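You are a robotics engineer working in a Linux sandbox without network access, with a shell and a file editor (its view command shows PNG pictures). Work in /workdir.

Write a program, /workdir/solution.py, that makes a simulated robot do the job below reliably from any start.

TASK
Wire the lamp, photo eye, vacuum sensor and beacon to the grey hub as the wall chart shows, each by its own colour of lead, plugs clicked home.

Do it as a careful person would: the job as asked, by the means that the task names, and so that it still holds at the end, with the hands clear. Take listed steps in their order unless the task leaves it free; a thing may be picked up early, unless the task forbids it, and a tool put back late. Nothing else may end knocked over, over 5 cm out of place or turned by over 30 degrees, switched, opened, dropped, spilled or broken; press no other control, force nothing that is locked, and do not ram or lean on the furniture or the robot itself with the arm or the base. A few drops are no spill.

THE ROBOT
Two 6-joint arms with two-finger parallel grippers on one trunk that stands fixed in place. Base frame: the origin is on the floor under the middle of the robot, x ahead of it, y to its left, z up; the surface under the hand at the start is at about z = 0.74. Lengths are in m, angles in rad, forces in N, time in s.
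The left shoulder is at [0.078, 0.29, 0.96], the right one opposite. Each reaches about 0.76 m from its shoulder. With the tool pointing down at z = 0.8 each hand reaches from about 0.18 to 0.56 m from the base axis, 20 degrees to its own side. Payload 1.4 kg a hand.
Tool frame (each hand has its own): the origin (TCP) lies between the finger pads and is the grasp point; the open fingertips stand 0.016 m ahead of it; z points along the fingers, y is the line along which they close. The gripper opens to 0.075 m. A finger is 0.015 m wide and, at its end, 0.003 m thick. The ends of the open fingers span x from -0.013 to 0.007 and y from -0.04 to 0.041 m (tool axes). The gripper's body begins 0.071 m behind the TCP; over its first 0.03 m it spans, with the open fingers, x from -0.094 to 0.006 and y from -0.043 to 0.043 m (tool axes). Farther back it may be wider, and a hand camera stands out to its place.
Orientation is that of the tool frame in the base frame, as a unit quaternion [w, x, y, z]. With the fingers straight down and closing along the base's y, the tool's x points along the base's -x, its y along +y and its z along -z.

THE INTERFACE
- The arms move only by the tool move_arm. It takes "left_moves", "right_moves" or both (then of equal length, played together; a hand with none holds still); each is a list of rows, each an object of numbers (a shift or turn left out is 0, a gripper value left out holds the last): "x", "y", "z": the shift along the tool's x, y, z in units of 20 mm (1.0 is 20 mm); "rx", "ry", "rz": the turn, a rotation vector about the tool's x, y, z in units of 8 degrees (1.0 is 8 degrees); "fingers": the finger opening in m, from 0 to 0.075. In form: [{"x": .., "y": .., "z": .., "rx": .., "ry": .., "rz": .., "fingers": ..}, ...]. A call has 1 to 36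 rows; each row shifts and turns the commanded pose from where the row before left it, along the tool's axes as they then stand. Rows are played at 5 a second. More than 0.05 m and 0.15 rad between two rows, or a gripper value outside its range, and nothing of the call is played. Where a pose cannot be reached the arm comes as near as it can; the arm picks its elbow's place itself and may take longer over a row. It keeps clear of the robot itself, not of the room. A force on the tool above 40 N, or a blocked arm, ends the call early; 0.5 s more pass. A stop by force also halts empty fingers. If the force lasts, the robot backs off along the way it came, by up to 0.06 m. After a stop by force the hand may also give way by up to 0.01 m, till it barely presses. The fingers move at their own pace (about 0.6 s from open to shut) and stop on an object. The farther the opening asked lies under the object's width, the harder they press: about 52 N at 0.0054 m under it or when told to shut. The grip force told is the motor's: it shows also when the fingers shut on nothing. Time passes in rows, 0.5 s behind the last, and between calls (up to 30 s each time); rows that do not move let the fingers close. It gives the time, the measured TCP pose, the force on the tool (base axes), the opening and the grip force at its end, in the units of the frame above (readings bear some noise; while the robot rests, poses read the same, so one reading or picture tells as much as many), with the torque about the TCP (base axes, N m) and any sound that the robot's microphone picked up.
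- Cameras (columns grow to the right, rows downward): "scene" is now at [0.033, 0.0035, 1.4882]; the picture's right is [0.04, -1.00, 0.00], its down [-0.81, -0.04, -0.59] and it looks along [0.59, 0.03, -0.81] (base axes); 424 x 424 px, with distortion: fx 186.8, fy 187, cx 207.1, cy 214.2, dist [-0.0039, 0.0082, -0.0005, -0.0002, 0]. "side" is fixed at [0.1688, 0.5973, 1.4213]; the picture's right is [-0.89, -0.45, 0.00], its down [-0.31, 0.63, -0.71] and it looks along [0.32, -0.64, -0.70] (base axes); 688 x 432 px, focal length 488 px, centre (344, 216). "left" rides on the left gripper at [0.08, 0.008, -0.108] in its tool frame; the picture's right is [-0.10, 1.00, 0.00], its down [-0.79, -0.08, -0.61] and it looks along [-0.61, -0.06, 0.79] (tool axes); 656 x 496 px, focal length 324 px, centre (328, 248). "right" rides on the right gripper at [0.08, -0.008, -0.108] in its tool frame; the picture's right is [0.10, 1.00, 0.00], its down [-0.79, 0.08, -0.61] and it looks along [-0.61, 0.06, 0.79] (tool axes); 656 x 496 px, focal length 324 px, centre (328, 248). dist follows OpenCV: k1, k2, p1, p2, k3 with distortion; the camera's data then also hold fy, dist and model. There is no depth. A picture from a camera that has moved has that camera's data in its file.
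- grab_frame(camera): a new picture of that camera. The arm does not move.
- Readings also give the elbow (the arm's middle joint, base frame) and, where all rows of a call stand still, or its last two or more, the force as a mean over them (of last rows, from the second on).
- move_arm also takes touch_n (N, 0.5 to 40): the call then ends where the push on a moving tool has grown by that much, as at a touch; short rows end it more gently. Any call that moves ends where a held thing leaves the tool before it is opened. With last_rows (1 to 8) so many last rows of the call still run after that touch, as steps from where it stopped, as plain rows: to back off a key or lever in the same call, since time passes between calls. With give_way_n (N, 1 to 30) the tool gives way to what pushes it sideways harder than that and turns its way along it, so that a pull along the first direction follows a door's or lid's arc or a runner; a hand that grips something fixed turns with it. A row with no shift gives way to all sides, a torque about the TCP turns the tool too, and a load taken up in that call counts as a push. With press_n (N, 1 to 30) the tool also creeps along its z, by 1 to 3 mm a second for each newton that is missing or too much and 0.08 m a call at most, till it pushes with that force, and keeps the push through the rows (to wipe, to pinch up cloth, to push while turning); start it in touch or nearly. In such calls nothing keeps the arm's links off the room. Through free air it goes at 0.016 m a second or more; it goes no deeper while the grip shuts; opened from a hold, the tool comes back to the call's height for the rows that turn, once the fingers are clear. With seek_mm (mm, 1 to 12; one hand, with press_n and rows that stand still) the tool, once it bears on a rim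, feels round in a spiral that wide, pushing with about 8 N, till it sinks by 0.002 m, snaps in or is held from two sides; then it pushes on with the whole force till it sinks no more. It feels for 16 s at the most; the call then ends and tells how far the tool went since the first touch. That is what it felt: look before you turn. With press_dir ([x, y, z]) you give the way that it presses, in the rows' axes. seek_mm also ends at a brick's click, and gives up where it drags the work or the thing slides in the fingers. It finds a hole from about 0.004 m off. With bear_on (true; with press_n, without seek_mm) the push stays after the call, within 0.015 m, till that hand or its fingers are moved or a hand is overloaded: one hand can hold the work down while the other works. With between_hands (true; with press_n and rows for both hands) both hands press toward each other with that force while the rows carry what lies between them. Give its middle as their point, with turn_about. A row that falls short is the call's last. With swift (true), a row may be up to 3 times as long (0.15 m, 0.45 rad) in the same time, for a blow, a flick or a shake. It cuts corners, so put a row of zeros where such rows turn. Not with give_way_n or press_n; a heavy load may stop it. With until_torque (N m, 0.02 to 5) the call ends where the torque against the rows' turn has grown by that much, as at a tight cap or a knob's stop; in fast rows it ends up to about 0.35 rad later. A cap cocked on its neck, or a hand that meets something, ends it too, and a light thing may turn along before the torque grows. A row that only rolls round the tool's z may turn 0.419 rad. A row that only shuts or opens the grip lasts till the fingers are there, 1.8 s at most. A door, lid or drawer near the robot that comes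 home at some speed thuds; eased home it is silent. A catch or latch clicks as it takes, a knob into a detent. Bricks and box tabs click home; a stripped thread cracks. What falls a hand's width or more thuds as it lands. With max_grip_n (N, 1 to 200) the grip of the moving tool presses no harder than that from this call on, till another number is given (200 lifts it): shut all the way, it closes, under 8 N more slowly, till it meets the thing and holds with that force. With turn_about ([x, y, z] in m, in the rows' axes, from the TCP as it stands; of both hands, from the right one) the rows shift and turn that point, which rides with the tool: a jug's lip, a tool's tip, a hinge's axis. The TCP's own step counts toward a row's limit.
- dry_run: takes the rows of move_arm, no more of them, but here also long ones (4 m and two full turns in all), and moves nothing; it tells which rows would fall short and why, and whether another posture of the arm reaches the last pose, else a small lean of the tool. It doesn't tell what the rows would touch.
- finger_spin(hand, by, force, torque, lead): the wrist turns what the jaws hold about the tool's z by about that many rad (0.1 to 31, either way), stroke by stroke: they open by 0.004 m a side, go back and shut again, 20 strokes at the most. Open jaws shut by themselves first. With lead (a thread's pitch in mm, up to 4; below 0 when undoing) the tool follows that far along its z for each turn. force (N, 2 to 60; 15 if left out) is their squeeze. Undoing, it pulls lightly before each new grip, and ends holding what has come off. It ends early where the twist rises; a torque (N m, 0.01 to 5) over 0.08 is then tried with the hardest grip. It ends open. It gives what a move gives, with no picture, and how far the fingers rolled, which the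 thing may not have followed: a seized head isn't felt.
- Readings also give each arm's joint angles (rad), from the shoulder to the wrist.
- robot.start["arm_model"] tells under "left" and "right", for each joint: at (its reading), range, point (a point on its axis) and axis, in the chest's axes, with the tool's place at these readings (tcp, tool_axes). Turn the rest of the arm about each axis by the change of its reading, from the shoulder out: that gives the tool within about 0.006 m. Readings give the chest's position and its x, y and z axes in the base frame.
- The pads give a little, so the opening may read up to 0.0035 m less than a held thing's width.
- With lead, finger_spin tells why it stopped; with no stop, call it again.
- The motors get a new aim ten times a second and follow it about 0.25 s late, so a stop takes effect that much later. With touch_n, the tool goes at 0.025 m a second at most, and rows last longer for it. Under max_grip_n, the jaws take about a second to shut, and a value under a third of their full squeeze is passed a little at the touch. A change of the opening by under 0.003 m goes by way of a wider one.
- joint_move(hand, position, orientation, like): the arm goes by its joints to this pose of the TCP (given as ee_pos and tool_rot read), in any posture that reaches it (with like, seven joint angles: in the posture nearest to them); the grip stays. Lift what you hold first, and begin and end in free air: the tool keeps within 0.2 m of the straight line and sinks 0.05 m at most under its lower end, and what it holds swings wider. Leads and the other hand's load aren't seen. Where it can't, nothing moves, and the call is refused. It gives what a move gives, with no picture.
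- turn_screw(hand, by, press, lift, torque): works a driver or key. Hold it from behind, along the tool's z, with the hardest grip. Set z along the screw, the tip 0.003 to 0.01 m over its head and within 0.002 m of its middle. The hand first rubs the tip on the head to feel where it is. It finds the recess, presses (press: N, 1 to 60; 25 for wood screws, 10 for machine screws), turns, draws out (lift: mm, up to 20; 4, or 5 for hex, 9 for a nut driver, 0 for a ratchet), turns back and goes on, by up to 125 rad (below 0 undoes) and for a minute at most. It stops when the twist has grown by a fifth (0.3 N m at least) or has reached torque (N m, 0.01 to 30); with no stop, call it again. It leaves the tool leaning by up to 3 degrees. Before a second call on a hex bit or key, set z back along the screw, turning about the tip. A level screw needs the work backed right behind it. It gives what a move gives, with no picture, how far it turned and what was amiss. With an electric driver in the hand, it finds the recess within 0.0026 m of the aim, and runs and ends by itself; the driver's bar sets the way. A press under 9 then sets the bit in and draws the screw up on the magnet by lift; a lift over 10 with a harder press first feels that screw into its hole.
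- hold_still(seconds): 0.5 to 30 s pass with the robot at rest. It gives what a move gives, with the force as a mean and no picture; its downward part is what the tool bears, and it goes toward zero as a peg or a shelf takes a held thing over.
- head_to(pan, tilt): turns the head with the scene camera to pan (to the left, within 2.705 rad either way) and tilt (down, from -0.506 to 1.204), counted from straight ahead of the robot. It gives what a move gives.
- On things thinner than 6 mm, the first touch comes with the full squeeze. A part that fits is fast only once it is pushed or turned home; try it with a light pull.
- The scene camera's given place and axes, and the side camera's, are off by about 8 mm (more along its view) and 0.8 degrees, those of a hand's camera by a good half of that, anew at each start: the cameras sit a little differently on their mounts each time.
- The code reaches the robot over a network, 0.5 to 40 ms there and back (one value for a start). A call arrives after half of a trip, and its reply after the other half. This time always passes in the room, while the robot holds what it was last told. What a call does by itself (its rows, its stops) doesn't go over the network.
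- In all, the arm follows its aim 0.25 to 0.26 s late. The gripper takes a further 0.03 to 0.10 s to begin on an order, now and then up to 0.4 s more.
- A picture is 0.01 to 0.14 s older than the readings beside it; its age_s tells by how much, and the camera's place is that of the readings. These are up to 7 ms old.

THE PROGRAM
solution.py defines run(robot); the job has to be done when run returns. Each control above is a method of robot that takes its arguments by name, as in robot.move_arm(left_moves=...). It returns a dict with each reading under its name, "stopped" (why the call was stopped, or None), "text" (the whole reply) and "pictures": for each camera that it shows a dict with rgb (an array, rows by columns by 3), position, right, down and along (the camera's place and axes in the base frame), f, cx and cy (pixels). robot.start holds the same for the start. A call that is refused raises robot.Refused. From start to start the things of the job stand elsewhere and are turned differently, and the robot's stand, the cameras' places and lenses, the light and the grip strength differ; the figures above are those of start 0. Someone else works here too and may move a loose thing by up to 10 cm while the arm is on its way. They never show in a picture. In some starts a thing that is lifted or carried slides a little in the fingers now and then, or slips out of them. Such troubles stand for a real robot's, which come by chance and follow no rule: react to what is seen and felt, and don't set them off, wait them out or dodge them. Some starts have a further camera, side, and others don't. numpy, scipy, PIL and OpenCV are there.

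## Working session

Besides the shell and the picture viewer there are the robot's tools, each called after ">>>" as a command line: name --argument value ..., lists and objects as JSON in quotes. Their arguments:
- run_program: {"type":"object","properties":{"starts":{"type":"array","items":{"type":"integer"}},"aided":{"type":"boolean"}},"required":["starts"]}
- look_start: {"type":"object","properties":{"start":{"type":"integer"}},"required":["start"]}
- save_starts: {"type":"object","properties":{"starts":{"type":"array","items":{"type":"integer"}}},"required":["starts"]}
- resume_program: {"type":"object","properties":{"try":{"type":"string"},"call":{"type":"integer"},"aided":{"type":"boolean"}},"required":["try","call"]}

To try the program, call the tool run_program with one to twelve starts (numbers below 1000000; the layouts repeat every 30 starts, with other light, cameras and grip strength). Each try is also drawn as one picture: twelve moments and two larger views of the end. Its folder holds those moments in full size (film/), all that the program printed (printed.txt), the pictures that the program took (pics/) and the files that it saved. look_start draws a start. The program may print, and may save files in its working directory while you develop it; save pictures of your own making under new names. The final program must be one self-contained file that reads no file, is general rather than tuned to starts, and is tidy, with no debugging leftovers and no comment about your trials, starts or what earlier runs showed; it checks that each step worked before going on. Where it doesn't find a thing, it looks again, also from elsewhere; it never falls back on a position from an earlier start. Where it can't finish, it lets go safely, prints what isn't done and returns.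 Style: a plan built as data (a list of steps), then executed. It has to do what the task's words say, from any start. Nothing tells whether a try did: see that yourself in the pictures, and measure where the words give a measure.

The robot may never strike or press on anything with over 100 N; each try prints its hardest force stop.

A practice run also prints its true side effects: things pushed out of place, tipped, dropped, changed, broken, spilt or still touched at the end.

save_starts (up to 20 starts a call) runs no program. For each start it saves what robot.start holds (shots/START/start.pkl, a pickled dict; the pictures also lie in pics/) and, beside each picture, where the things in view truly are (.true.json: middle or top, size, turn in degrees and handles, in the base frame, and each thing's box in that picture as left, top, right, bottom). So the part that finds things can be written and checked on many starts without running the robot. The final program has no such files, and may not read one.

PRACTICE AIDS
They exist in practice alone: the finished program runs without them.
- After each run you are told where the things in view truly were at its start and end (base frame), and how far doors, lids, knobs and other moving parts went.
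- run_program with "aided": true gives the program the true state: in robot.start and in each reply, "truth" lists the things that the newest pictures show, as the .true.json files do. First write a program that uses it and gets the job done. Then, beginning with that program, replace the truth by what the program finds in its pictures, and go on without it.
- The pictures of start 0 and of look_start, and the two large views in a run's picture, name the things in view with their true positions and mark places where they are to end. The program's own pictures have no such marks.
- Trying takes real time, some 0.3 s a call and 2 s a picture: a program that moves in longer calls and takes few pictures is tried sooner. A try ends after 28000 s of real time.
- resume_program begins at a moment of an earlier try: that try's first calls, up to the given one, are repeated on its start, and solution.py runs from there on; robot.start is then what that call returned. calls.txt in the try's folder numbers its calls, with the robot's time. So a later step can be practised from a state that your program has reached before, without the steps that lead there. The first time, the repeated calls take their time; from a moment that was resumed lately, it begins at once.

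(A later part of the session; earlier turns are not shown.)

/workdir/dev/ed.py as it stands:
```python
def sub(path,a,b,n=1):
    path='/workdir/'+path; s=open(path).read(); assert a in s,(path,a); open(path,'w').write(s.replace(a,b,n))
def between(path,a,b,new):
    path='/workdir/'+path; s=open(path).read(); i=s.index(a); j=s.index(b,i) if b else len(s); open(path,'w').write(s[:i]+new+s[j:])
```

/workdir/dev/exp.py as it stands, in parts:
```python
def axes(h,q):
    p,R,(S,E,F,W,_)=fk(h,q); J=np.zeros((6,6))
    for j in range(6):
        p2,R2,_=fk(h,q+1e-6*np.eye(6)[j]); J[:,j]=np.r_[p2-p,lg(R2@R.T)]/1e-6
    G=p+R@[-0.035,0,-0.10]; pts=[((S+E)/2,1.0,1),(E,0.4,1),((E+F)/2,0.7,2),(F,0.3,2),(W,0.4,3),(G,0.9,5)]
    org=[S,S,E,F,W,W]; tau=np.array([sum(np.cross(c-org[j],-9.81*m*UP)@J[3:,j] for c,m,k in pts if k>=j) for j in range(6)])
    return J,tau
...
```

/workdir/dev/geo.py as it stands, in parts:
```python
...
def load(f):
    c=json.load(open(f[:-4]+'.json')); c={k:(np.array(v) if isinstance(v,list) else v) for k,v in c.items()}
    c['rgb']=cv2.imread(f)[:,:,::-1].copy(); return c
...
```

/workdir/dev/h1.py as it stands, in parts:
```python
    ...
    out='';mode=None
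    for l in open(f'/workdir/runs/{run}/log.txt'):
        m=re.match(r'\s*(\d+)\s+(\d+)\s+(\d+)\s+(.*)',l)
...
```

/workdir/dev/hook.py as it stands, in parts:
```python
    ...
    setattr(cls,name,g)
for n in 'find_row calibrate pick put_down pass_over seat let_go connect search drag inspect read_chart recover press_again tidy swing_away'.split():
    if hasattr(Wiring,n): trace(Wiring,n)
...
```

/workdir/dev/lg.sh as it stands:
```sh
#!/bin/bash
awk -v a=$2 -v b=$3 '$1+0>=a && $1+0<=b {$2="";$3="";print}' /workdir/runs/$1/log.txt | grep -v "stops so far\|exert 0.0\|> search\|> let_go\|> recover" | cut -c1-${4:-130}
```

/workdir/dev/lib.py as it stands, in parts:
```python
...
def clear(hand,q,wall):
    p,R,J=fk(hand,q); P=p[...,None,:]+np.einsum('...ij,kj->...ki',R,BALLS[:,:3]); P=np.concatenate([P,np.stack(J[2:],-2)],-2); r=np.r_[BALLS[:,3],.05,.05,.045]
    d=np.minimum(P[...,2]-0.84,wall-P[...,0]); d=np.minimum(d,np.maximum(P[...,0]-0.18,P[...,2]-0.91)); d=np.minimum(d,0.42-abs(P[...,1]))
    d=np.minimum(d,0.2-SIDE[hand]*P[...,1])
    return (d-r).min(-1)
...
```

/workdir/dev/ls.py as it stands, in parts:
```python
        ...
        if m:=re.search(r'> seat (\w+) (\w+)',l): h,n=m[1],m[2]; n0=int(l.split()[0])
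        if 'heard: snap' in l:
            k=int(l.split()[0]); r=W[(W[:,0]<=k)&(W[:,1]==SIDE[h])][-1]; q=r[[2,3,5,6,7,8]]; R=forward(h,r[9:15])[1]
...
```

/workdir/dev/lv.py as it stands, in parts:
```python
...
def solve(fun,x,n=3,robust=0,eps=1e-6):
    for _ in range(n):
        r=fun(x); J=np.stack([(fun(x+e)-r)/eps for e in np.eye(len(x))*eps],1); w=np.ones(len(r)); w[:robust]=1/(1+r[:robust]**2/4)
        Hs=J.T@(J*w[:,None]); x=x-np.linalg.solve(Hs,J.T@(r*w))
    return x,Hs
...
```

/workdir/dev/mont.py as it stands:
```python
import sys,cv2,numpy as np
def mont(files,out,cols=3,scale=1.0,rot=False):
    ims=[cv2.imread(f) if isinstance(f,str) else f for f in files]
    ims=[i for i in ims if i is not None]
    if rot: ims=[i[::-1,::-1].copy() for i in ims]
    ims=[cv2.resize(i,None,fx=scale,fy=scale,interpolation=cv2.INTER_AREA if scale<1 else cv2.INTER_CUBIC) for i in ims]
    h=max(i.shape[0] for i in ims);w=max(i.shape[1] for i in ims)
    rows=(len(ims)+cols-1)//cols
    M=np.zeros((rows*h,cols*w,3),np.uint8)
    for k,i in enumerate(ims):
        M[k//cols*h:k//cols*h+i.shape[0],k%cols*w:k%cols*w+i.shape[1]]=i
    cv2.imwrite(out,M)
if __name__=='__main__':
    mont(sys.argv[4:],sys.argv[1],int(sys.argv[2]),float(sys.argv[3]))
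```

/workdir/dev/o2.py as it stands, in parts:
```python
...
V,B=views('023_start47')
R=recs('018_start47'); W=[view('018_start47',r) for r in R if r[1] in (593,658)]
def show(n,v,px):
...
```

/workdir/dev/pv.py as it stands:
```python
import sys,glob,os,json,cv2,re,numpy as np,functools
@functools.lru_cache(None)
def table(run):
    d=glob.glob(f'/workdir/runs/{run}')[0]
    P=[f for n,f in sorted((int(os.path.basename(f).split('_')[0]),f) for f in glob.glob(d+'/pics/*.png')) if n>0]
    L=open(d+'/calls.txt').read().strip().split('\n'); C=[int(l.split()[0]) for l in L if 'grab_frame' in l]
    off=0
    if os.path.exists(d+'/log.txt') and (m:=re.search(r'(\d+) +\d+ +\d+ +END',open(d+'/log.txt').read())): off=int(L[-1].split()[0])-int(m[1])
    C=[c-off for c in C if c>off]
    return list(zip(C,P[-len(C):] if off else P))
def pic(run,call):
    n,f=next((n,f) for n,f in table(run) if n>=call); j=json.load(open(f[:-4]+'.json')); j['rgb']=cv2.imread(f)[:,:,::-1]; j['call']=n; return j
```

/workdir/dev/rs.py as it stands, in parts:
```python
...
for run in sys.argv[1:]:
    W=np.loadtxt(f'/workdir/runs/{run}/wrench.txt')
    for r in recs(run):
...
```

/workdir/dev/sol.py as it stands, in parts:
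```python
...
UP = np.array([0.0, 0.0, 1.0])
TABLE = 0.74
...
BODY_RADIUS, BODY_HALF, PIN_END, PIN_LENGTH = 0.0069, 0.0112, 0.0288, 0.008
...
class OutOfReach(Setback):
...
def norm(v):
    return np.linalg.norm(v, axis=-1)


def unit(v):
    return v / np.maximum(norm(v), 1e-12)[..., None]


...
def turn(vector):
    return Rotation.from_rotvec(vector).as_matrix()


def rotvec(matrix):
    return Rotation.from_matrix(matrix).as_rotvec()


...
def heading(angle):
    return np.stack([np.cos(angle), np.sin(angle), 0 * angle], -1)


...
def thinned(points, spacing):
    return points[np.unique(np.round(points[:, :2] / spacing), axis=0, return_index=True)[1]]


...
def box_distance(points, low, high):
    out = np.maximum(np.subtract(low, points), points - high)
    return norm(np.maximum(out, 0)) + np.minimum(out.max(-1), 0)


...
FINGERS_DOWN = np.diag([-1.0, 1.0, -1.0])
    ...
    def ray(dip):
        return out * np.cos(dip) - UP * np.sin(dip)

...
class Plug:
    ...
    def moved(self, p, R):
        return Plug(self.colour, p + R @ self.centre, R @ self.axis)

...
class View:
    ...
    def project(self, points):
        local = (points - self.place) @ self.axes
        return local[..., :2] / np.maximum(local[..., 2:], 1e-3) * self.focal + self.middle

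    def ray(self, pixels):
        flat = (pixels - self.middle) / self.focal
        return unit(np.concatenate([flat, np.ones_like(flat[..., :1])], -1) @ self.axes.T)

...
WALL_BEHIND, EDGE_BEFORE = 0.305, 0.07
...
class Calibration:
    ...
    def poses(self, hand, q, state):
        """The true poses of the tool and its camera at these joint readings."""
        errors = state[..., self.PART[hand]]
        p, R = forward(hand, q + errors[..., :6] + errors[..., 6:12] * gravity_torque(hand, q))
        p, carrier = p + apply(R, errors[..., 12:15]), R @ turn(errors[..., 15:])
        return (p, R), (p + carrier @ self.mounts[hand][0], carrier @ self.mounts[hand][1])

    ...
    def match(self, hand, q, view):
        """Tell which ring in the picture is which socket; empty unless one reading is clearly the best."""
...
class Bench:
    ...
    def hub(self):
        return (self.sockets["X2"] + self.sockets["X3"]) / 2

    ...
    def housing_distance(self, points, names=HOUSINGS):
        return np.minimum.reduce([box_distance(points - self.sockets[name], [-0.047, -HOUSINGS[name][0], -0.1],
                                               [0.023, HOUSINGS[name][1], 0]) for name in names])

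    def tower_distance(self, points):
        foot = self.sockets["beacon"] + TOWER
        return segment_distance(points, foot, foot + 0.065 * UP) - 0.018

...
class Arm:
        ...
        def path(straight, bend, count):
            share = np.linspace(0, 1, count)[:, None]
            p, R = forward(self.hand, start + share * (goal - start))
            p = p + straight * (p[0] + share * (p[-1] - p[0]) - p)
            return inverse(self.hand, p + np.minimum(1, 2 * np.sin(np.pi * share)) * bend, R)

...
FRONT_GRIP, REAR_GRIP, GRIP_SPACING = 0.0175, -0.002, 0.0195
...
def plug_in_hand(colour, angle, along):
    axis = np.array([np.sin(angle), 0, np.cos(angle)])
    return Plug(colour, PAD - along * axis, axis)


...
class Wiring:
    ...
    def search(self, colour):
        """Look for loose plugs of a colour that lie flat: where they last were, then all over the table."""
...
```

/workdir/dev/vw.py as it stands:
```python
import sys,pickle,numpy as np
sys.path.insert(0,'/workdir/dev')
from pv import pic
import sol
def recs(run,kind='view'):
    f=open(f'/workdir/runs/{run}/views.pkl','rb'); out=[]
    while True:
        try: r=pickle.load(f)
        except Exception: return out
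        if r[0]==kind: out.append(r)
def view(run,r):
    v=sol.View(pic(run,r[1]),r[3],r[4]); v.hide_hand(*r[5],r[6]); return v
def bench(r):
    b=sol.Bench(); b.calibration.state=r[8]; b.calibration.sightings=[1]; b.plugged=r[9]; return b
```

View /tmp/m.png

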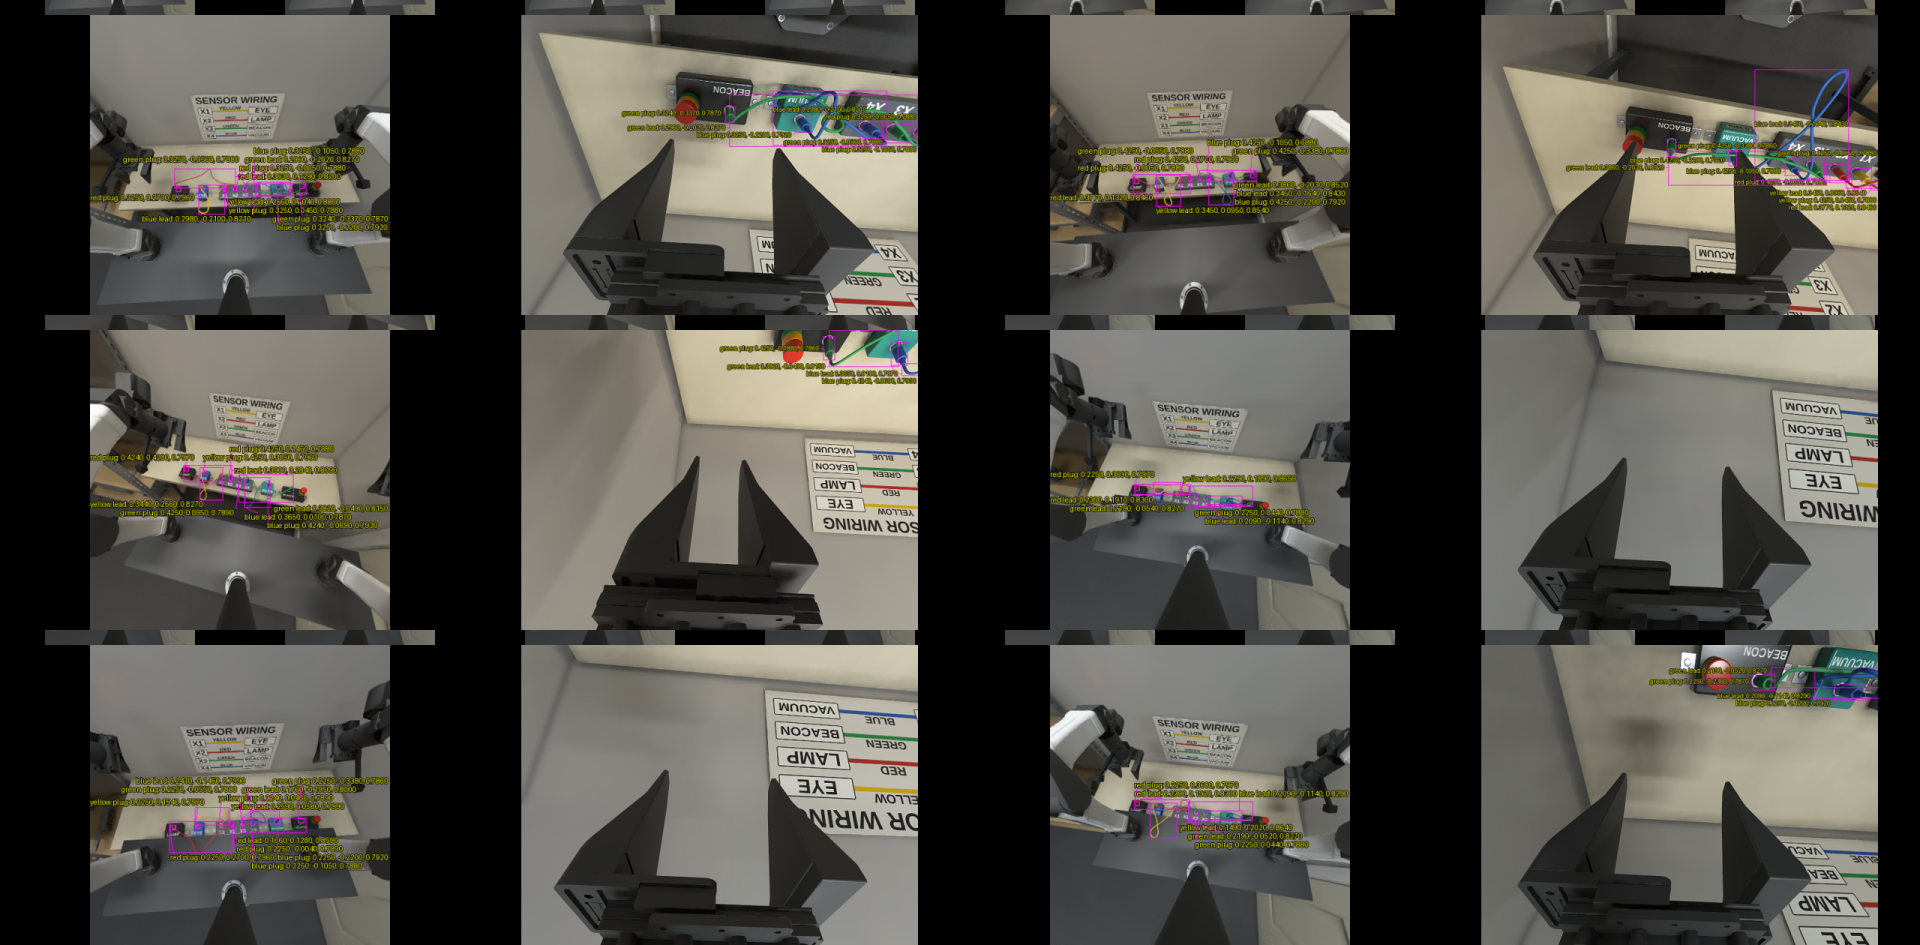

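```bash
cd /workdir/dev && which gcc cc clang tcc; python3 -c "import numba" 2>&1 | tail -1; cat > rod.py <<'E'
import os
os.environ['OPENBLAS_NUM_THREADS']='1'
import numpy as np
from sol import *
N=20; LL=0.425/N; PL=0.052
def skew(v):
    S=np.zeros(v.shape+(3,)); S[...,0,1]=-v[...,2];S[...,0,2]=v[...,1];S[...,1,2]=-v[...,0]; return S-np.swapaxes(S,-1,-2)
class Rod:
    """link 0 = plug A (from pin to boot), links 1..N cable, link N+1 = plug B (boot to pin); local z along the chain; weight 1 per metre"""
    def __init__(s,centre,axis,side,f=0.010,k=0.008,straight=False,pw=0.25):
        s.f,s.k=f,k; s.len=np.r_[PL,[LL]*N,PL]; s.w=np.r_[pw,[LL]*N,pw]
        z=-axis; R=np.stack([UP,np.cross(z,UP),z],1); bend=np.zeros(N+1); bend[N//2-1:N//2+2]=side*np.pi/3
        s.rest=turn(np.outer(bend*(not straight),[1,0,0])); s.R=turn(np.outer(np.r_[0,np.cumsum(bend)],UP))@R; s.p0=centre+PIN_END*axis
        s.fix={}; s.d=np.zeros(3*N+9); s.mask=np.tri(N+3,N+2,-1)
    @property
    def P(s): return s.p0+np.r_[[[0,0,0]],np.cumsum(s.R[:,:,2]*s.len[:,None],0)]
    def plug(s,e):
        """centre and frame (z toward the pin)"""
        P=s.P
        return (P[0]+PIN_END*s.R[0,:,2],s.R[0]*[1,-1,-1]) if e==0 else (P[-1]-PIN_END*s.R[-1,:,2],s.R[-1])
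    def step(s,sdf):
        P=s.P; n=3*N+9
        J=np.zeros((N+3,3,n)); J[:,:,:3]=np.eye(3)
        J[:,:,3:]=(-skew((P[:,None]-P[None,:-1])*s.mask[...,None])).transpose(0,2,1,3).reshape(N+3,3,-1)
        wn=np.r_[s.w,0]/2+np.r_[0,s.w]/2; g=wn@J[:,2]; H=np.diag(np.r_[[1.]*3,[.003]*3,[s.k+0.004]*(n-6)])
        Jf=J.reshape(-1,n); H+=(Jf.T*np.repeat(wn,3))@Jf*60
        g[6:]+=s.k*rotvec(s.R[1:]@np.swapaxes(s.R[:-1]@s.rest,1,2)).ravel()
        for e,(c,R) in s.fix.items():
            c0,R0=s.plug(e); Jr=np.zeros((3,n)); Jr[:,3:6 if e==0 else n]=np.tile(np.eye(3),1 if e==0 else N+2); Jp=J[-e]
            H+=1e5*Jp.T@Jp+100*Jr.T@Jr; g+=1e5*Jp.T@(P[-e]-c-PIN_END*R[:,2])+100*Jr.T@rotvec(R0@R.T)
        D=sdf(P[:,None]+np.r_[np.zeros((1,3)),1e-5*np.eye(3)]); nn=unit(D[:,1:]-D[:,:1]); D=D[:,0]-np.r_[.006,.006,[.002]*(N-1),.006,.006]
        for e in s.fix: D[[0,1] if e==0 else [-1,-2]]=1
        c=np.flatnonzero(D<0.015); D=np.maximum(D[c],-0.002); Jc=J[c]; Jn=np.einsum('ci,cin->cn',nn[c],Jc); Jt=(Jc-nn[c,:,None]*Jn[:,None]).reshape(-1,n)
        d=s.d; I=np.arange(6,n); act=D<2e-4; Fn=wn[c]*act
        for it in range(9):
            eps=1e-2 if it==0 else 3e-3*0.6**it
            A=H+(Jn.T*act*1000)@Jn+(Jt.T*np.repeat(0.6*Fn/np.maximum(norm((Jt@d).reshape(-1,3)),eps*.1),3))@Jt
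            A[I,I]+=s.f/np.repeat(np.maximum(norm(d[6:].reshape(-1,3)),eps),3)
            d=-np.linalg.solve(A,g+Jn.T@(act*1000*D)); pen=-(D+Jn@d); Fn=.5*Fn+.5*np.clip(1000*pen*act,0,1); act=pen>0
        d*=min(1,0.25/abs(d[3:]).max()); s.d=d; s.p0=s.p0+d[:3]
        s.R=turn(np.cumsum(d[3:].reshape(-1,3),0))@s.R
def world(b,tool=None):
    def sdf(x):
        g=[box_distance(x,[b.hub[0]-EDGE_BEFORE,-1,.6],[1,1,TABLE]),b.housing_distance(x),box_distance(x,[-.3,-.445,.79],[.158,.445,.85]),b.tower_distance(x),b.hub[0]+WALL_BEHIND-x[...,0]]
        if tool is not None:
            l=(x-tool[0])@tool[1]; g.append(box_distance(l,[-.09,-.04,-.2],[-.008,.04,-.072])-.015)
        return np.minimum.reduce(g)
    return sdf
def carry(rod,e,b,poses):
    """poses: list of tool poses, interpolated"""
    c,R=rod.plug(e); p0,R0=poses[0]; lc,lR=R0.T@(c-p0),R0.T@R
    for (pa,Ra),(pb,Rb) in zip(poses,poses[1:]):
        v=rotvec(Rb@Ra.T)
        for t in np.linspace(0,1,int(max(norm(pb-pa)/.004,norm(v)/.05))+2)[1:]:
            p,R=pa+t*(pb-pa),turn(t*v)@Ra; rod.fix[e]=(p+R@lc,R@lR); rod.step(world(b,(p,R)))
E
cat > rod1.py <<'E'
from rod import *
from vw import *
import re,time
from mont import mont
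def replay(run,first,last,centre,axis,side,**par):
    W=np.loadtxt(f'/workdir/runs/{run}/wrench.txt'); V={r[1]:r for r in recs(run) if first<=r[1]<=last}; b=bench(V[max(V)]); ev={}
    for l in open(f'/workdir/runs/{run}/log.txt'):
        if m:=re.match(r'\s*(\d+).* grip (\w+) w',l): ev[int(m[1])]=m[2]
        if 'heard: snap' in l: ev[int(l.split()[0])]='snap'
    rod=Rod(np.array(centre),heading(np.radians(axis)),side,**par); e=0; holder=None; q={}; out={}
    pose=lambda h,x:b.calibration.poses(h,x,b.calibration.state)[0]
    for n in range(first,last+1):
        for r in W[W[:,0]==n]:
            h='left' if r[1]<0 else 'right'; new=r[[2,3,5,6,7,8]]
            if h==holder: carry(rod,e,b,[pose(h,x) for x in np.linspace(q[h],new,5 if norm(new-q[h])>.3 else 2)])
            q[h]=new
        if n in ev:
            if ev[n]=='snap':
                holder=None; e=1
                for _ in range(30): rod.step(world(b))
            else:
                if holder is None and e==1:
                    # bring the model's tail to where the real one was picked
                    p,R=pose(ev[n],q[ev[n]]); a=next(float(m[1]) for l in open(f'/workdir/runs/{run}/log.txt') if (m:=re.match(r'\s*%d .* held \w+ a (\S+)'%(n+2),l)))
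                    pl=plug_in_hand(None,np.radians(a),FRONT_GRIP).moved(p,R); c,Rp=rod.plug(1); print('tail off',(1000*(pl.centre-c)).round(),round(np.degrees(np.arccos(pl.axis@Rp[:,2]))))
                    yaw=np.arctan2(np.cross(Rp[:,2],pl.axis)[2],Rp[:,2]@pl.axis)
                    carry(rod,1,b,[(c,FINGERS_DOWN),(pl.centre,turn(yaw*UP)@FINGERS_DOWN)])
                holder=ev[n]
        if n in V: out[n]=rod.P
    return out,V
if __name__=='__main__':
    run=sys.argv[1]; a=eval(sys.argv[2]); res=[]
    for par in eval(sys.argv[3]):
        t=time.time(); o,V=replay(run,*a,**par); res.append(o); print(par,'%.0fs'%(time.time()-t),o[max(o)][N//2+1].round(3))
    ims=[]
    for n in eval(sys.argv[4]):
        n=min(k for k in V if k>=n); v=view(run,V[n]); im=v.rgb[:,:,::-1].copy()
        for o,c in zip(res,((255,255,255),(255,0,255),(255,255,0),(0,0,0))):
            P=o[n]; ok=(P-v.place)@v.axes[:,2]>.01; u=v.project(P).astype(int)
            for i in np.flatnonzero(ok[1:]&ok[:-1]): cv2.line(im,tuple(u[i].tolist()),tuple(u[i+1].tolist()),c,2)
        cv2.putText(im,str(n),(5,22),0,.7,(255,0,255),2); ims.append(im)
    mont(ims,'/tmp/m.png',4,.7)
E
cd ..; dev/lg.sh 030_start61 77 166 150 | grep "seen\|grasp"; cd dev; python3 rod1.py 030_start61 "78,168,[0.273,0.089,0.747],-94,-1" "[dict(f=.01,k=.008),dict(f=.003,k=.02),dict(f=.02,k=.003)]" "[91,95,109,125,137,141,151,166]"
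```

```text
ModuleNotFoundError: No module named 'numba'
79   seen rryyggbb [0.273 0.09 0.746] yaw -103 [0.313 0.08 0.745] yaw -103
82   grasp right cost 3.3 s 17.5 open 27 a 111 roll 0 [0.274 0.091 0.746]
125   seen ryggbb [0.353 0.028 0.745] yaw -26
125   grasp right cost 3.4 s 17.5 open 27 a -90 roll 0 [0.353 0.028 0.745]
tail off [43. 15.  1.] 38
{'f': 0.01, 'k': 0.008} 1s [0.245 0.172 0.757]
tail off [ 38. -33.   1.] 51
{'f': 0.003, 'k': 0.02} 1s [0.236 0.163 0.749]
tail off [39. 17. -3.] 30
{'f': 0.02, 'k': 0.003} 1s [0.259 0.177 0.741]which: no gcc in (/usr/local/sbin:/usr/local/bin:/usr/sbin:/usr/bin:/sbin:/bin)
which: no cc in (/usr/local/sbin:/usr/local/bin:/usr/sbin:/usr/bin:/sbin:/bin)
which: no clang in (/usr/local/sbin:/usr/local/bin:/usr/sbin:/usr/bin:/sbin:/bin)
which: no tcc in (/usr/local/sbin:/usr/local/bin:/usr/sbin:/usr/bin:/sbin:/bin)
```

```bash
cd /workdir/dev; python3 rod1.py 030_start61 "78,168,[0.273,0.090,0.747],-103,-1" "[dict(f=.01,k=.008),dict(f=.003,k=.02),dict(f=.03,k=.003)]" "[91,95,109,125,137,141,151,166]"
```

```text
tail off [57. 14.  1.] 44
{'f': 0.01, 'k': 0.008} 1s [0.246 0.172 0.757]
tail off [ 42. -32.   1.] 56
{'f': 0.003, 'k': 0.02} 1s [0.236 0.163 0.748]
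tail off [54. 12. -4.] 35
{'f': 0.03, 'k': 0.003} 1s [0.245 0.176 0.741]
```

View /tmp/m.png

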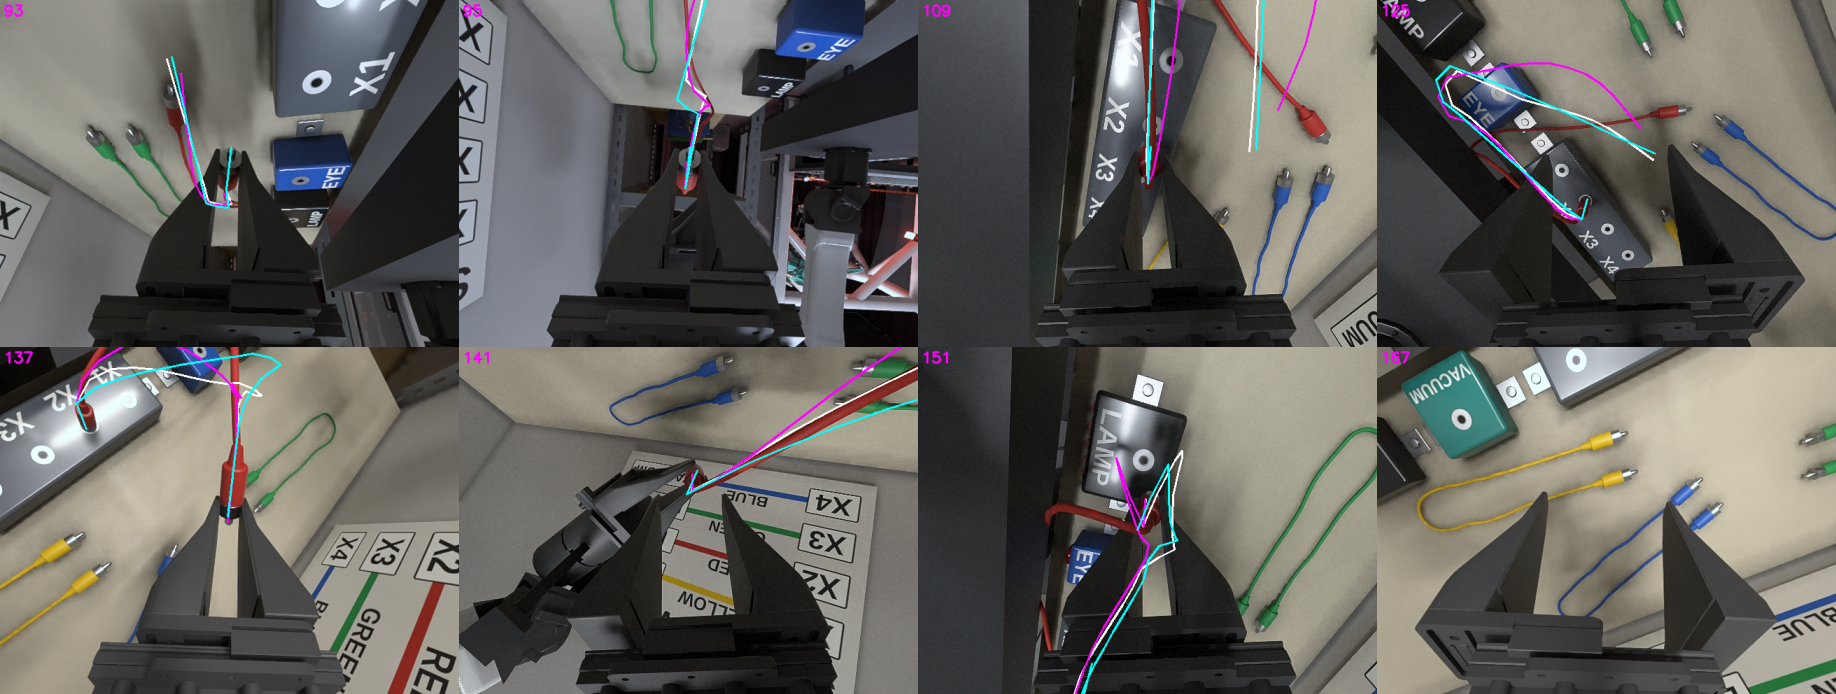

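```bash
cd /workdir/dev; cat > e.py <<'E'
from ed import *
sub('dev/rod.py','straight=False,pw=0.25):','straight=False,pw=0.25,L=0.41):\n        LL=L/N')
sub('dev/rod.py','''        D=sdf(P[:,None]+np.r_[np.zeros((1,3)),1e-5*np.eye(3)]); nn=unit(D[:,1:]-D[:,:1]); D=D[:,0]-np.r_[.006,.006,[.002]*(N-1),.006,.006]
        for e in s.fix: D[[0,1] if e==0 else [-1,-2]]=1
        c=np.flatnonzero(D<0.015); D=np.maximum(D[c],-0.002); Jc=J[c];''','''        D=sdf((SUB@P)[:,None]+np.r_[np.zeros((1,3)),1e-5*np.eye(3)]); nn=unit(D[:,1:]-D[:,:1]); D=D[:,0]-SUB@np.r_[.006,.006,[.002]*(N-1),.006,.006]
        for e in s.fix: D[slice(0,5) if e==0 else slice(-5,None)]=1
        c=np.flatnonzero(D<0.012); D=np.maximum(D[c],-0.002); Jc=np.tensordot(SUB[c],J,1); wn=SUB@wn/3;''')
sub('dev/rod.py','def skew','SUB=np.maximum(1-abs(np.arange(0,N+2.01,1/3)[:,None]-np.arange(N+3)),0)\ndef skew')
sub('dev/rod.py','''-.072])-.015)''','''-.072])-.015)
            l[...,1]=abs(l[...,1]); g.append(box_distance(l,[-.03,.0115,-.07],[.002,.013,.0])-.005)''')
sub('dev/rod1.py',"[pose(h,x) for x in np.linspace(q[h],new,5 if norm(new-q[h])>.3 else 2)]","way([pose(h,x) for x in np.linspace(q[h],new,7 if norm(new-q[h])>.3 else 2)])")
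sub('dev/rod1.py',"def replay","def way(T): return [(p,R) for p,(_,R) in zip(np.linspace(T[0][0],T[-1][0],len(T)),T)]\nimport functools\nrecs=functools.lru_cache(None)(recs)\nTAIL=[]\ndef replay")
sub('dev/rod1.py',"print('tail off',(1000*(pl.centre-c)).round(),round(np.degrees(np.arccos(pl.axis@Rp[:,2]))))","TAIL.append(norm(pl.centre-c))")
E
python3 e.py; cat > rod2.py <<'E'
from rod1 import *
def cases():
    out=[]
    for run in ('017_start34','018_start47','018_start58','030_start61','030_start70'):
        cur=None
        for l in open(f'/workdir/runs/{run}/log.txt'):
            if m:=re.match(r'\s*(\d+).*> connect (\w+)',l): cur=dict(run=run,first=int(m[1])+1,col=m[2],snaps=0)
            elif not cur: continue
            elif 'seen' in l and 'seen' not in cur:
                S=[(np.array(a.split(),float),float(b)) for a,b in re.findall(r'\[([^\]]+)\] yaw (\S+)',l)]
                if len(S)==2: cur['seen']=S
            elif ' grasp ' in l and 'c' not in cur:
                if 'seen' not in cur: cur=None; continue
                c=np.array(re.search(r'\[(.*)\]',l)[1].split(),float); (c,yaw),(o,_)=sorted(cur['seen'],key=lambda s:norm(s[0]-c))
                cur.update(c=c,yaw=yaw,side=np.sign(np.cross(-heading(np.radians(yaw)),o-c)[2]))
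            elif 'snap' in l or 'put_down' in l or '> drag' in l or '> recover' in l:
                cur['snaps']+='snap' in l
                if cur['snaps']==2 or 'snap' not in l:
                    cur['last']=int(l.split()[0])
                    if 'c' in cur and cur['snaps']: out.append(cur)
                    cur=None
    return out
def data():
    if os.path.exists('/tmp/roddata.pkl'): return pickle.load(open('/tmp/roddata.pkl','rb'))
    C=cases()
    for c in C:
        c['obs']={}
        for r in recs(c['run']):
            if c['first']+10<r[1]<=c['last']:
                v=view(c['run'],r); y,x=np.nonzero(v.mask[c['col']]&v.free); u=thinned(np.c_[x,y],14.)
                if len(u): c['obs'][r[1]]=(v.place,v.ray(u))
    pickle.dump(C,open('/tmp/roddata.pkl','wb')); return C
def score(par):
    S=[]; TAIL.clear(); A=[]
    for c in data():
        o,V=replay(c['run'],c['first'],c['last'],c['c'],c['yaw'],c['side'],**par); e=[]
        for n,(pl,rays) in c['obs'].items(): e.append(np.minimum(np.arccos(np.clip(rays@unit(SUB@o[n]-pl).T,-1,1)).min(1),.3).mean())
        S.append(np.mean(e)); A.append((o[max(o)][N//2+1]-bench(V[max(V)]).hub)[0] if c['snaps']==2 else np.nan)
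    return '%s score %.4f tail %.0f apex %s'%(par,np.mean(S),1000*np.median(TAIL),' '.join('%3.0f'%(100*a) for a in A))
if __name__=='__main__':
    print([(c['run'][-2:],c['col'],c['snaps']) for c in data()])
    from multiprocessing import Pool
    with Pool(2) as p:
        for s in p.imap(score,eval(sys.argv[1])): print(s,flush=True)
E
time python3 rod2.py "[dict(f=f,k=k) for f in (.001,.004,.012) for k in (.004,.015,.05)]+[dict(f=.004,k=.004,straight=True)]"
```

```text
[('34', 'green', 1), ('34', 'red', 2), ('47', 'red', 1), ('47', 'green', 1), ('47', 'yellow', 1), ('47', 'blue', 2), ('58', 'red', 1), ('58', 'yellow', 1), ('58', 'green', 1), ('61', 'red', 2), ('61', 'yellow', 2), ('61', 'blue', 2), ('61', 'green', 1), ('70', 'red', 1), ('70', 'blue', 2)]
real	0m7.454s
user	0m8.609s
sys	0m0.297s
```

```bash
cd /workdir/dev; cat > e.py <<'E'
from ed import *
sub('dev/rod1.py',r'''a=next(float(m[1]) for l in open(f'/workdir/runs/{run}/log.txt') if (m:=re.match(r'\s*%d .* held \w+ a (\S+)'%(n+2),l)))''',r'''a=next(float(m[2]) for l in open(f'/workdir/runs/{run}/log.txt') if (m:=re.match(r'\s*(\d+) .* held \w+ a (\S+)',l)) and int(m[1])>n)''')
sub('dev/rod1.py',r'''grip (\w+) w',l): ev''',r'''grip (\w+) w 1[1-4]',l): ev''')
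E
python3 e.py; time python3 rod2.py "[dict(f=f,k=k) for f in (.001,.004,.012) for k in (.004,.015,.05)]+[dict(f=.004,k=.004,straight=True)]"
```

```text
[('34', 'green', 1), ('34', 'red', 2), ('47', 'red', 1), ('47', 'green', 1), ('47', 'yellow', 1), ('47', 'blue', 2), ('58', 'red', 1), ('58', 'yellow', 1), ('58', 'green', 1), ('61', 'red', 2), ('61', 'yellow', 2), ('61', 'blue', 2), ('61', 'green', 1), ('70', 'red', 1), ('70', 'blue', 2)]
{'f': 0.001, 'k': 0.004} score 0.1395 tail 66 apex nan   3 nan nan nan   7 nan nan nan   3   3   8 nan nan   6
{'f': 0.001, 'k': 0.015} score 0.1320 tail 59 apex nan -11 nan nan nan   4 nan nan nan  -4  -2   4 nan nan  -5
{'f': 0.001, 'k': 0.05} score 0.1152 tail 65 apex nan  -4 nan nan nan  -6 nan nan nan -10  -4  -2 nan nan -14
{'f': 0.004, 'k': 0.004} score 0.1410 tail 59 apex nan   3 nan nan nan   6 nan nan nan   5   5   8 nan nan   4
{'f': 0.004, 'k': 0.015} score 0.1237 tail 49 apex nan -10 nan nan nan   4 nan nan nan   3   1   4 nan nan  -5
{'f': 0.004, 'k': 0.05} score 0.1155 tail 65 apex nan   5 nan nan nan  -6 nan nan nan -13  -6  -3 nan nan -13
{'f': 0.012, 'k': 0.004} score 0.1294 tail 56 apex nan  -3 nan nan nan   5 nan nan nan   5   6   8 nan nan   3
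{'f': 0.012, 'k': 0.015} score 0.1196 tail 53 apex nan -10 nan nan nan   3 nan nan nan  -1   1   5 nan nan  -5
{'f': 0.012, 'k': 0.05} score 0.1276 tail 86 apex nan  -5 nan nan nan  -6 nan nan nan -13 -12  -4 nan nan -13
{'f': 0.004, 'k': 0.004, 'straight': True} score 0.1443 tail 72 apex nan   3 nan nan nan   8 nan nan nan   4   2  11 nan nan   4
real	0m42.339s
user	1m22.029s
sys	0m0.136s
```

```bash
cd /workdir/dev; python3 rod2.py "[dict(f=f,k=k,pw=pw) for f in (.0003,.004) for k in (.03,.07) for pw in (.1,.4,1.)]" | tail -n +2; python3 rod1.py 030_start61 "78,168,[0.273,0.090,0.747],-103,-1" "[dict(f=.001,k=.03),dict(f=.001,k=.06,pw=.8),dict(f=.01,k=.03,pw=.8)]" "[91,95,109,125,137,141,151,154]"
```

```text
{'f': 0.0003, 'k': 0.03, 'pw': 0.1} score 0.1209 tail 53 apex nan -10 nan nan nan  13 nan nan nan  -4  -8   9 nan nan -10
{'f': 0.0003, 'k': 0.03, 'pw': 0.4} score 0.1207 tail 52 apex nan  -4 nan nan nan  13 nan nan nan  -4  -6   9 nan nan  -8
{'f': 0.0003, 'k': 0.03, 'pw': 1.0} score 0.1274 tail 67 apex nan  -4 nan nan nan  12 nan nan nan  -4  -7  10 nan nan  -9
{'f': 0.0003, 'k': 0.07, 'pw': 0.1} score 0.1389 tail 95 apex nan   7 nan nan nan  -5 nan nan nan  -8  -4 -11 nan nan -12
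{'f': 0.0003, 'k': 0.07, 'pw': 0.4} score 0.1238 tail 70 apex nan   3 nan nan nan  -7 nan nan nan  -7  -7  -9 nan nan -12
{'f': 0.0003, 'k': 0.07, 'pw': 1.0} score 0.1227 tail 59 apex nan   5 nan nan nan  -7 nan nan nan  -8  -4 -10 nan nan -13
{'f': 0.004, 'k': 0.03, 'pw': 0.1} score 0.1192 tail 61 apex nan -10 nan nan nan  -5 nan nan nan  -5  -9  -1 nan nan -12
{'f': 0.004, 'k': 0.03, 'pw': 0.4} score 0.1169 tail 58 apex nan  -9 nan nan nan  -5 nan nan nan  -5  -9  -0 nan nan -12
{'f': 0.004, 'k': 0.03, 'pw': 1.0} score 0.1285 tail 76 apex nan  -9 nan nan nan  -5 nan nan nan  -5  -9  -3 nan nan -12
{'f': 0.004, 'k': 0.07, 'pw': 0.1} score 0.1345 tail 92 apex nan   3 nan nan nan -12 nan nan nan  -9  -5 -13 nan nan -14
{'f': 0.004, 'k': 0.07, 'pw': 0.4} score 0.1227 tail 77 apex nan   8 nan nan nan -13 nan nan nan  -9  -5 -13 nan nan -12
{'f': 0.004, 'k': 0.07, 'pw': 1.0} score 0.1190 tail 69 apex nan   6 nan nan nan -13 nan nan nan -10  -4 -12 nan nan -13
{'f': 0.001, 'k': 0.03} 1s [0.166 0.157 0.782]
{'f': 0.001, 'k': 0.06, 'pw': 0.8} 1s [0.151 0.126 0.947]
{'f': 0.01, 'k': 0.03, 'pw': 0.8} 1s [0.161 0.163 0.782]
```

View /tmp/m.png

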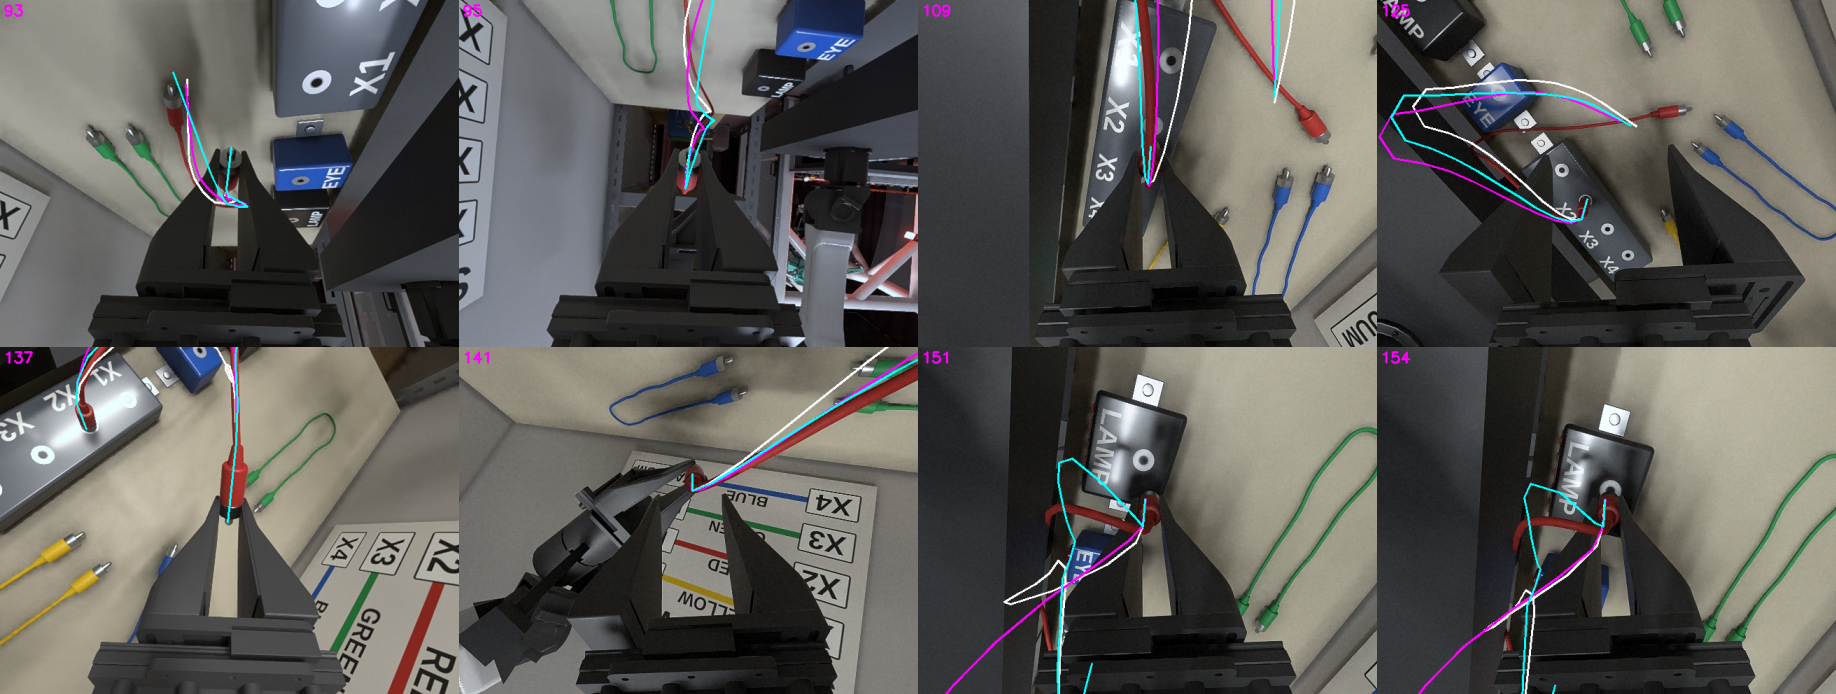

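```bash
cd /workdir/dev; python3 - <<'E'
from vw import *
for run in ('017_start34','018_start58','018_start47'):
    last={}
    for r in recs(run):
        for t in r[7] or []:
            if 'lead' in t['name']:
                k=list(r[9].values()).count(t['name'].split()[0])
                if k and ((t['name'],k) not in last or k==2): last[t['name'],k]=(r[1],t)
    for k,(n,t) in last.items(): print(run[-2:],k,n,{a:b for a,b in t.items() if a not in('name','box')})
E
```

```text
34 ('green lead', 1) 141 {'centre': [0.33, 0.008, 0.789], 'corners': [[0.321, 0.091, 0.768], [0.295, 0.08, 0.773], [0.323, -0.054, 0.831], [0.409, -0.086, 0.753]], 'top_z': 0.842}
34 ('green lead', 2) 546 {'centre': [0.296, -0.202, 0.827], 'corners': [[0.326, -0.056, 0.812], [0.325, -0.057, 0.817], [0.305, -0.328, 0.834], [0.324, -0.337, 0.81]], 'top_z': 0.853}
34 ('red lead', 1) 247 {'centre': [0.369, 0.101, 0.835], 'corners': [[0.356, 0.153, 0.802], [0.323, -0.004, 0.821], [0.325, -0.005, 0.812], [0.427, 0.127, 0.881]], 'top_z': 0.891}
34 ('red lead', 2) 546 {'centre': [0.363, 0.129, 0.82], 'corners': [[0.326, 0.271, 0.839], [0.325, 0.271, 0.83], [0.323, -0.005, 0.826], [0.325, -0.005, 0.812]], 'top_z': 0.852}
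34 ('yellow lead', 1) 353 {'centre': [0.308, -0.061, 0.833], 'corners': [[0.323, 0.045, 0.817], [0.258, -0.109, 0.88], [0.275, -0.14, 0.865], [0.407, -0.055, 0.752]], 'top_z': 0.88}
34 ('yellow lead', 2) 546 {'centre': [0.256, 0.104, 0.88], 'corners': [[0.324, 0.155, 0.82], [0.18, 0.127, 0.92], [0.179, 0.103, 0.916], [0.325, 0.045, 0.812]], 'top_z': 0.92}
34 ('blue lead', 1) 458 {'centre': [0.407, -0.102, 0.774], 'corners': [[0.372, 0.024, 0.747], [0.324, -0.105, 0.812], [0.452, -0.162, 0.742], [0.478, -0.148, 0.755]], 'top_z': 0.838}
34 ('blue lead', 2) 546 {'centre': [0.298, -0.21, 0.821], 'corners': [[0.324, -0.105, 0.812], [0.261, -0.224, 0.846], [0.298, -0.271, 0.777], [0.325, -0.106, 0.822]], 'top_z': 0.866}
58 ('red lead', 1) 116 {'centre': [0.408, 0.073, 0.776], 'corners': [[0.369, 0.145, 0.775], [0.354, 0.141, 0.755], [0.413, -0.005, 0.836], [0.493, 0.003, 0.747]], 'top_z': 0.837}
58 ('red lead', 2) 638 {'centre': [0.377, 0.132, 0.846], 'corners': [[0.424, 0.271, 0.825], [0.421, 0.269, 0.843], [0.404, 0.004, 0.84], [0.425, -0.005, 0.812]], 'top_z': 0.877}
58 ('yellow lead', 1) 233 {'centre': [0.436, -0.085, 0.792], 'corners': [[0.423, 0.045, 0.817], [0.372, -0.133, 0.801], [0.391, -0.146, 0.775], [0.578, -0.101, 0.747]], 'top_z': 0.843}
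58 ('yellow lead', 2) 638 {'centre': [0.345, 0.095, 0.854], 'corners': [[0.424, 0.157, 0.839], [0.262, 0.098, 0.877], [0.258, 0.081, 0.862], [0.424, 0.045, 0.812]], 'top_z': 0.877}
58 ('blue lead', 1) 458 {'centre': [0.389, -0.037, 0.792], 'corners': [[0.515, 0.034, 0.747], [0.305, -0.025, 0.77], [0.361, -0.082, 0.844], [0.515, 0.034, 0.747]], 'top_z': 0.848}
58 ('blue lead', 2) 638 {'centre': [0.345, -0.164, 0.843], 'corners': [[0.425, -0.105, 0.812], [0.256, -0.153, 0.837], [0.256, -0.174, 0.848], [0.424, -0.222, 0.83]], 'top_z': 0.857}
58 ('green lead', 1) 563 {'centre': [0.433, 0.054, 0.797], 'corners': [[0.381, 0.112, 0.792], [0.374, 0.108, 0.812], [0.423, -0.057, 0.831], [0.58, 0.08, 0.747]], 'top_z': 0.845}
58 ('green lead', 2) 638 {'centre': [0.386, -0.203, 0.852], 'corners': [[0.425, -0.055, 0.812], [0.425, -0.055, 0.812], [0.411, -0.331, 0.844], [0.425, -0.34, 0.829]], 'top_z': 0.887}
47 ('red lead', 1) 114 {'centre': [0.27, 0.196, 0.787], 'corners': [[0.297, 0.274, 0.781], [0.224, 0.097, 0.821], [0.224, 0.095, 0.812], [0.329, 0.259, 0.787]], 'top_z': 0.836}
47 ('red lead', 2) 792 {'centre': [0.23, 0.192, 0.83], 'corners': [[0.225, 0.367, 0.821], [0.225, 0.367, 0.821], [0.223, 0.095, 0.813], [0.249, 0.083, 0.851]], 'top_z': 0.862}
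47 ('green lead', 1) 340 {'centre': [0.241, 0.13, 0.796], 'corners': [[0.258, 0.22, 0.786], [0.256, 0.219, 0.777], [0.224, 0.042, 0.826], [0.274, 0.041, 0.759]], 'top_z': 0.837}
47 ('green lead', 2) 792 {'centre': [0.219, -0.052, 0.827], 'corners': [[0.239, 0.084, 0.84], [0.208, -0.227, 0.825], [0.224, -0.233, 0.815], [0.251, 0.084, 0.845]], 'top_z': 0.849}
47 ('yellow lead', 1) 609 {'centre': [0.268, 0.038, 0.793], 'corners': [[0.223, 0.146, 0.826], [0.23, -0.029, 0.81], [0.24, -0.035, 0.785], [0.418, 0.047, 0.747]], 'top_z': 0.843}
47 ('yellow lead', 2) 792 {'centre': [0.149, 0.202, 0.864], 'corners': [[0.225, 0.257, 0.84], [0.064, 0.211, 0.893], [0.063, 0.194, 0.879], [0.225, 0.145, 0.812]], 'top_z': 0.895}
47 ('blue lead', 1) 737 {'centre': [0.266, -0.018, 0.784], 'corners': [[0.397, 0.091, 0.747], [0.198, -0.051, 0.846], [0.227, -0.089, 0.801], [0.397, 0.091, 0.747]], 'top_z': 0.846}
47 ('blue lead', 2) 792 {'centre': [0.209, -0.114, 0.829], 'corners': [[0.224, -0.005, 0.812], [0.216, -0.007, 0.838], [0.198, -0.17, 0.864], [0.217, -0.165, 0.787]], 'top_z': 0.877}
```

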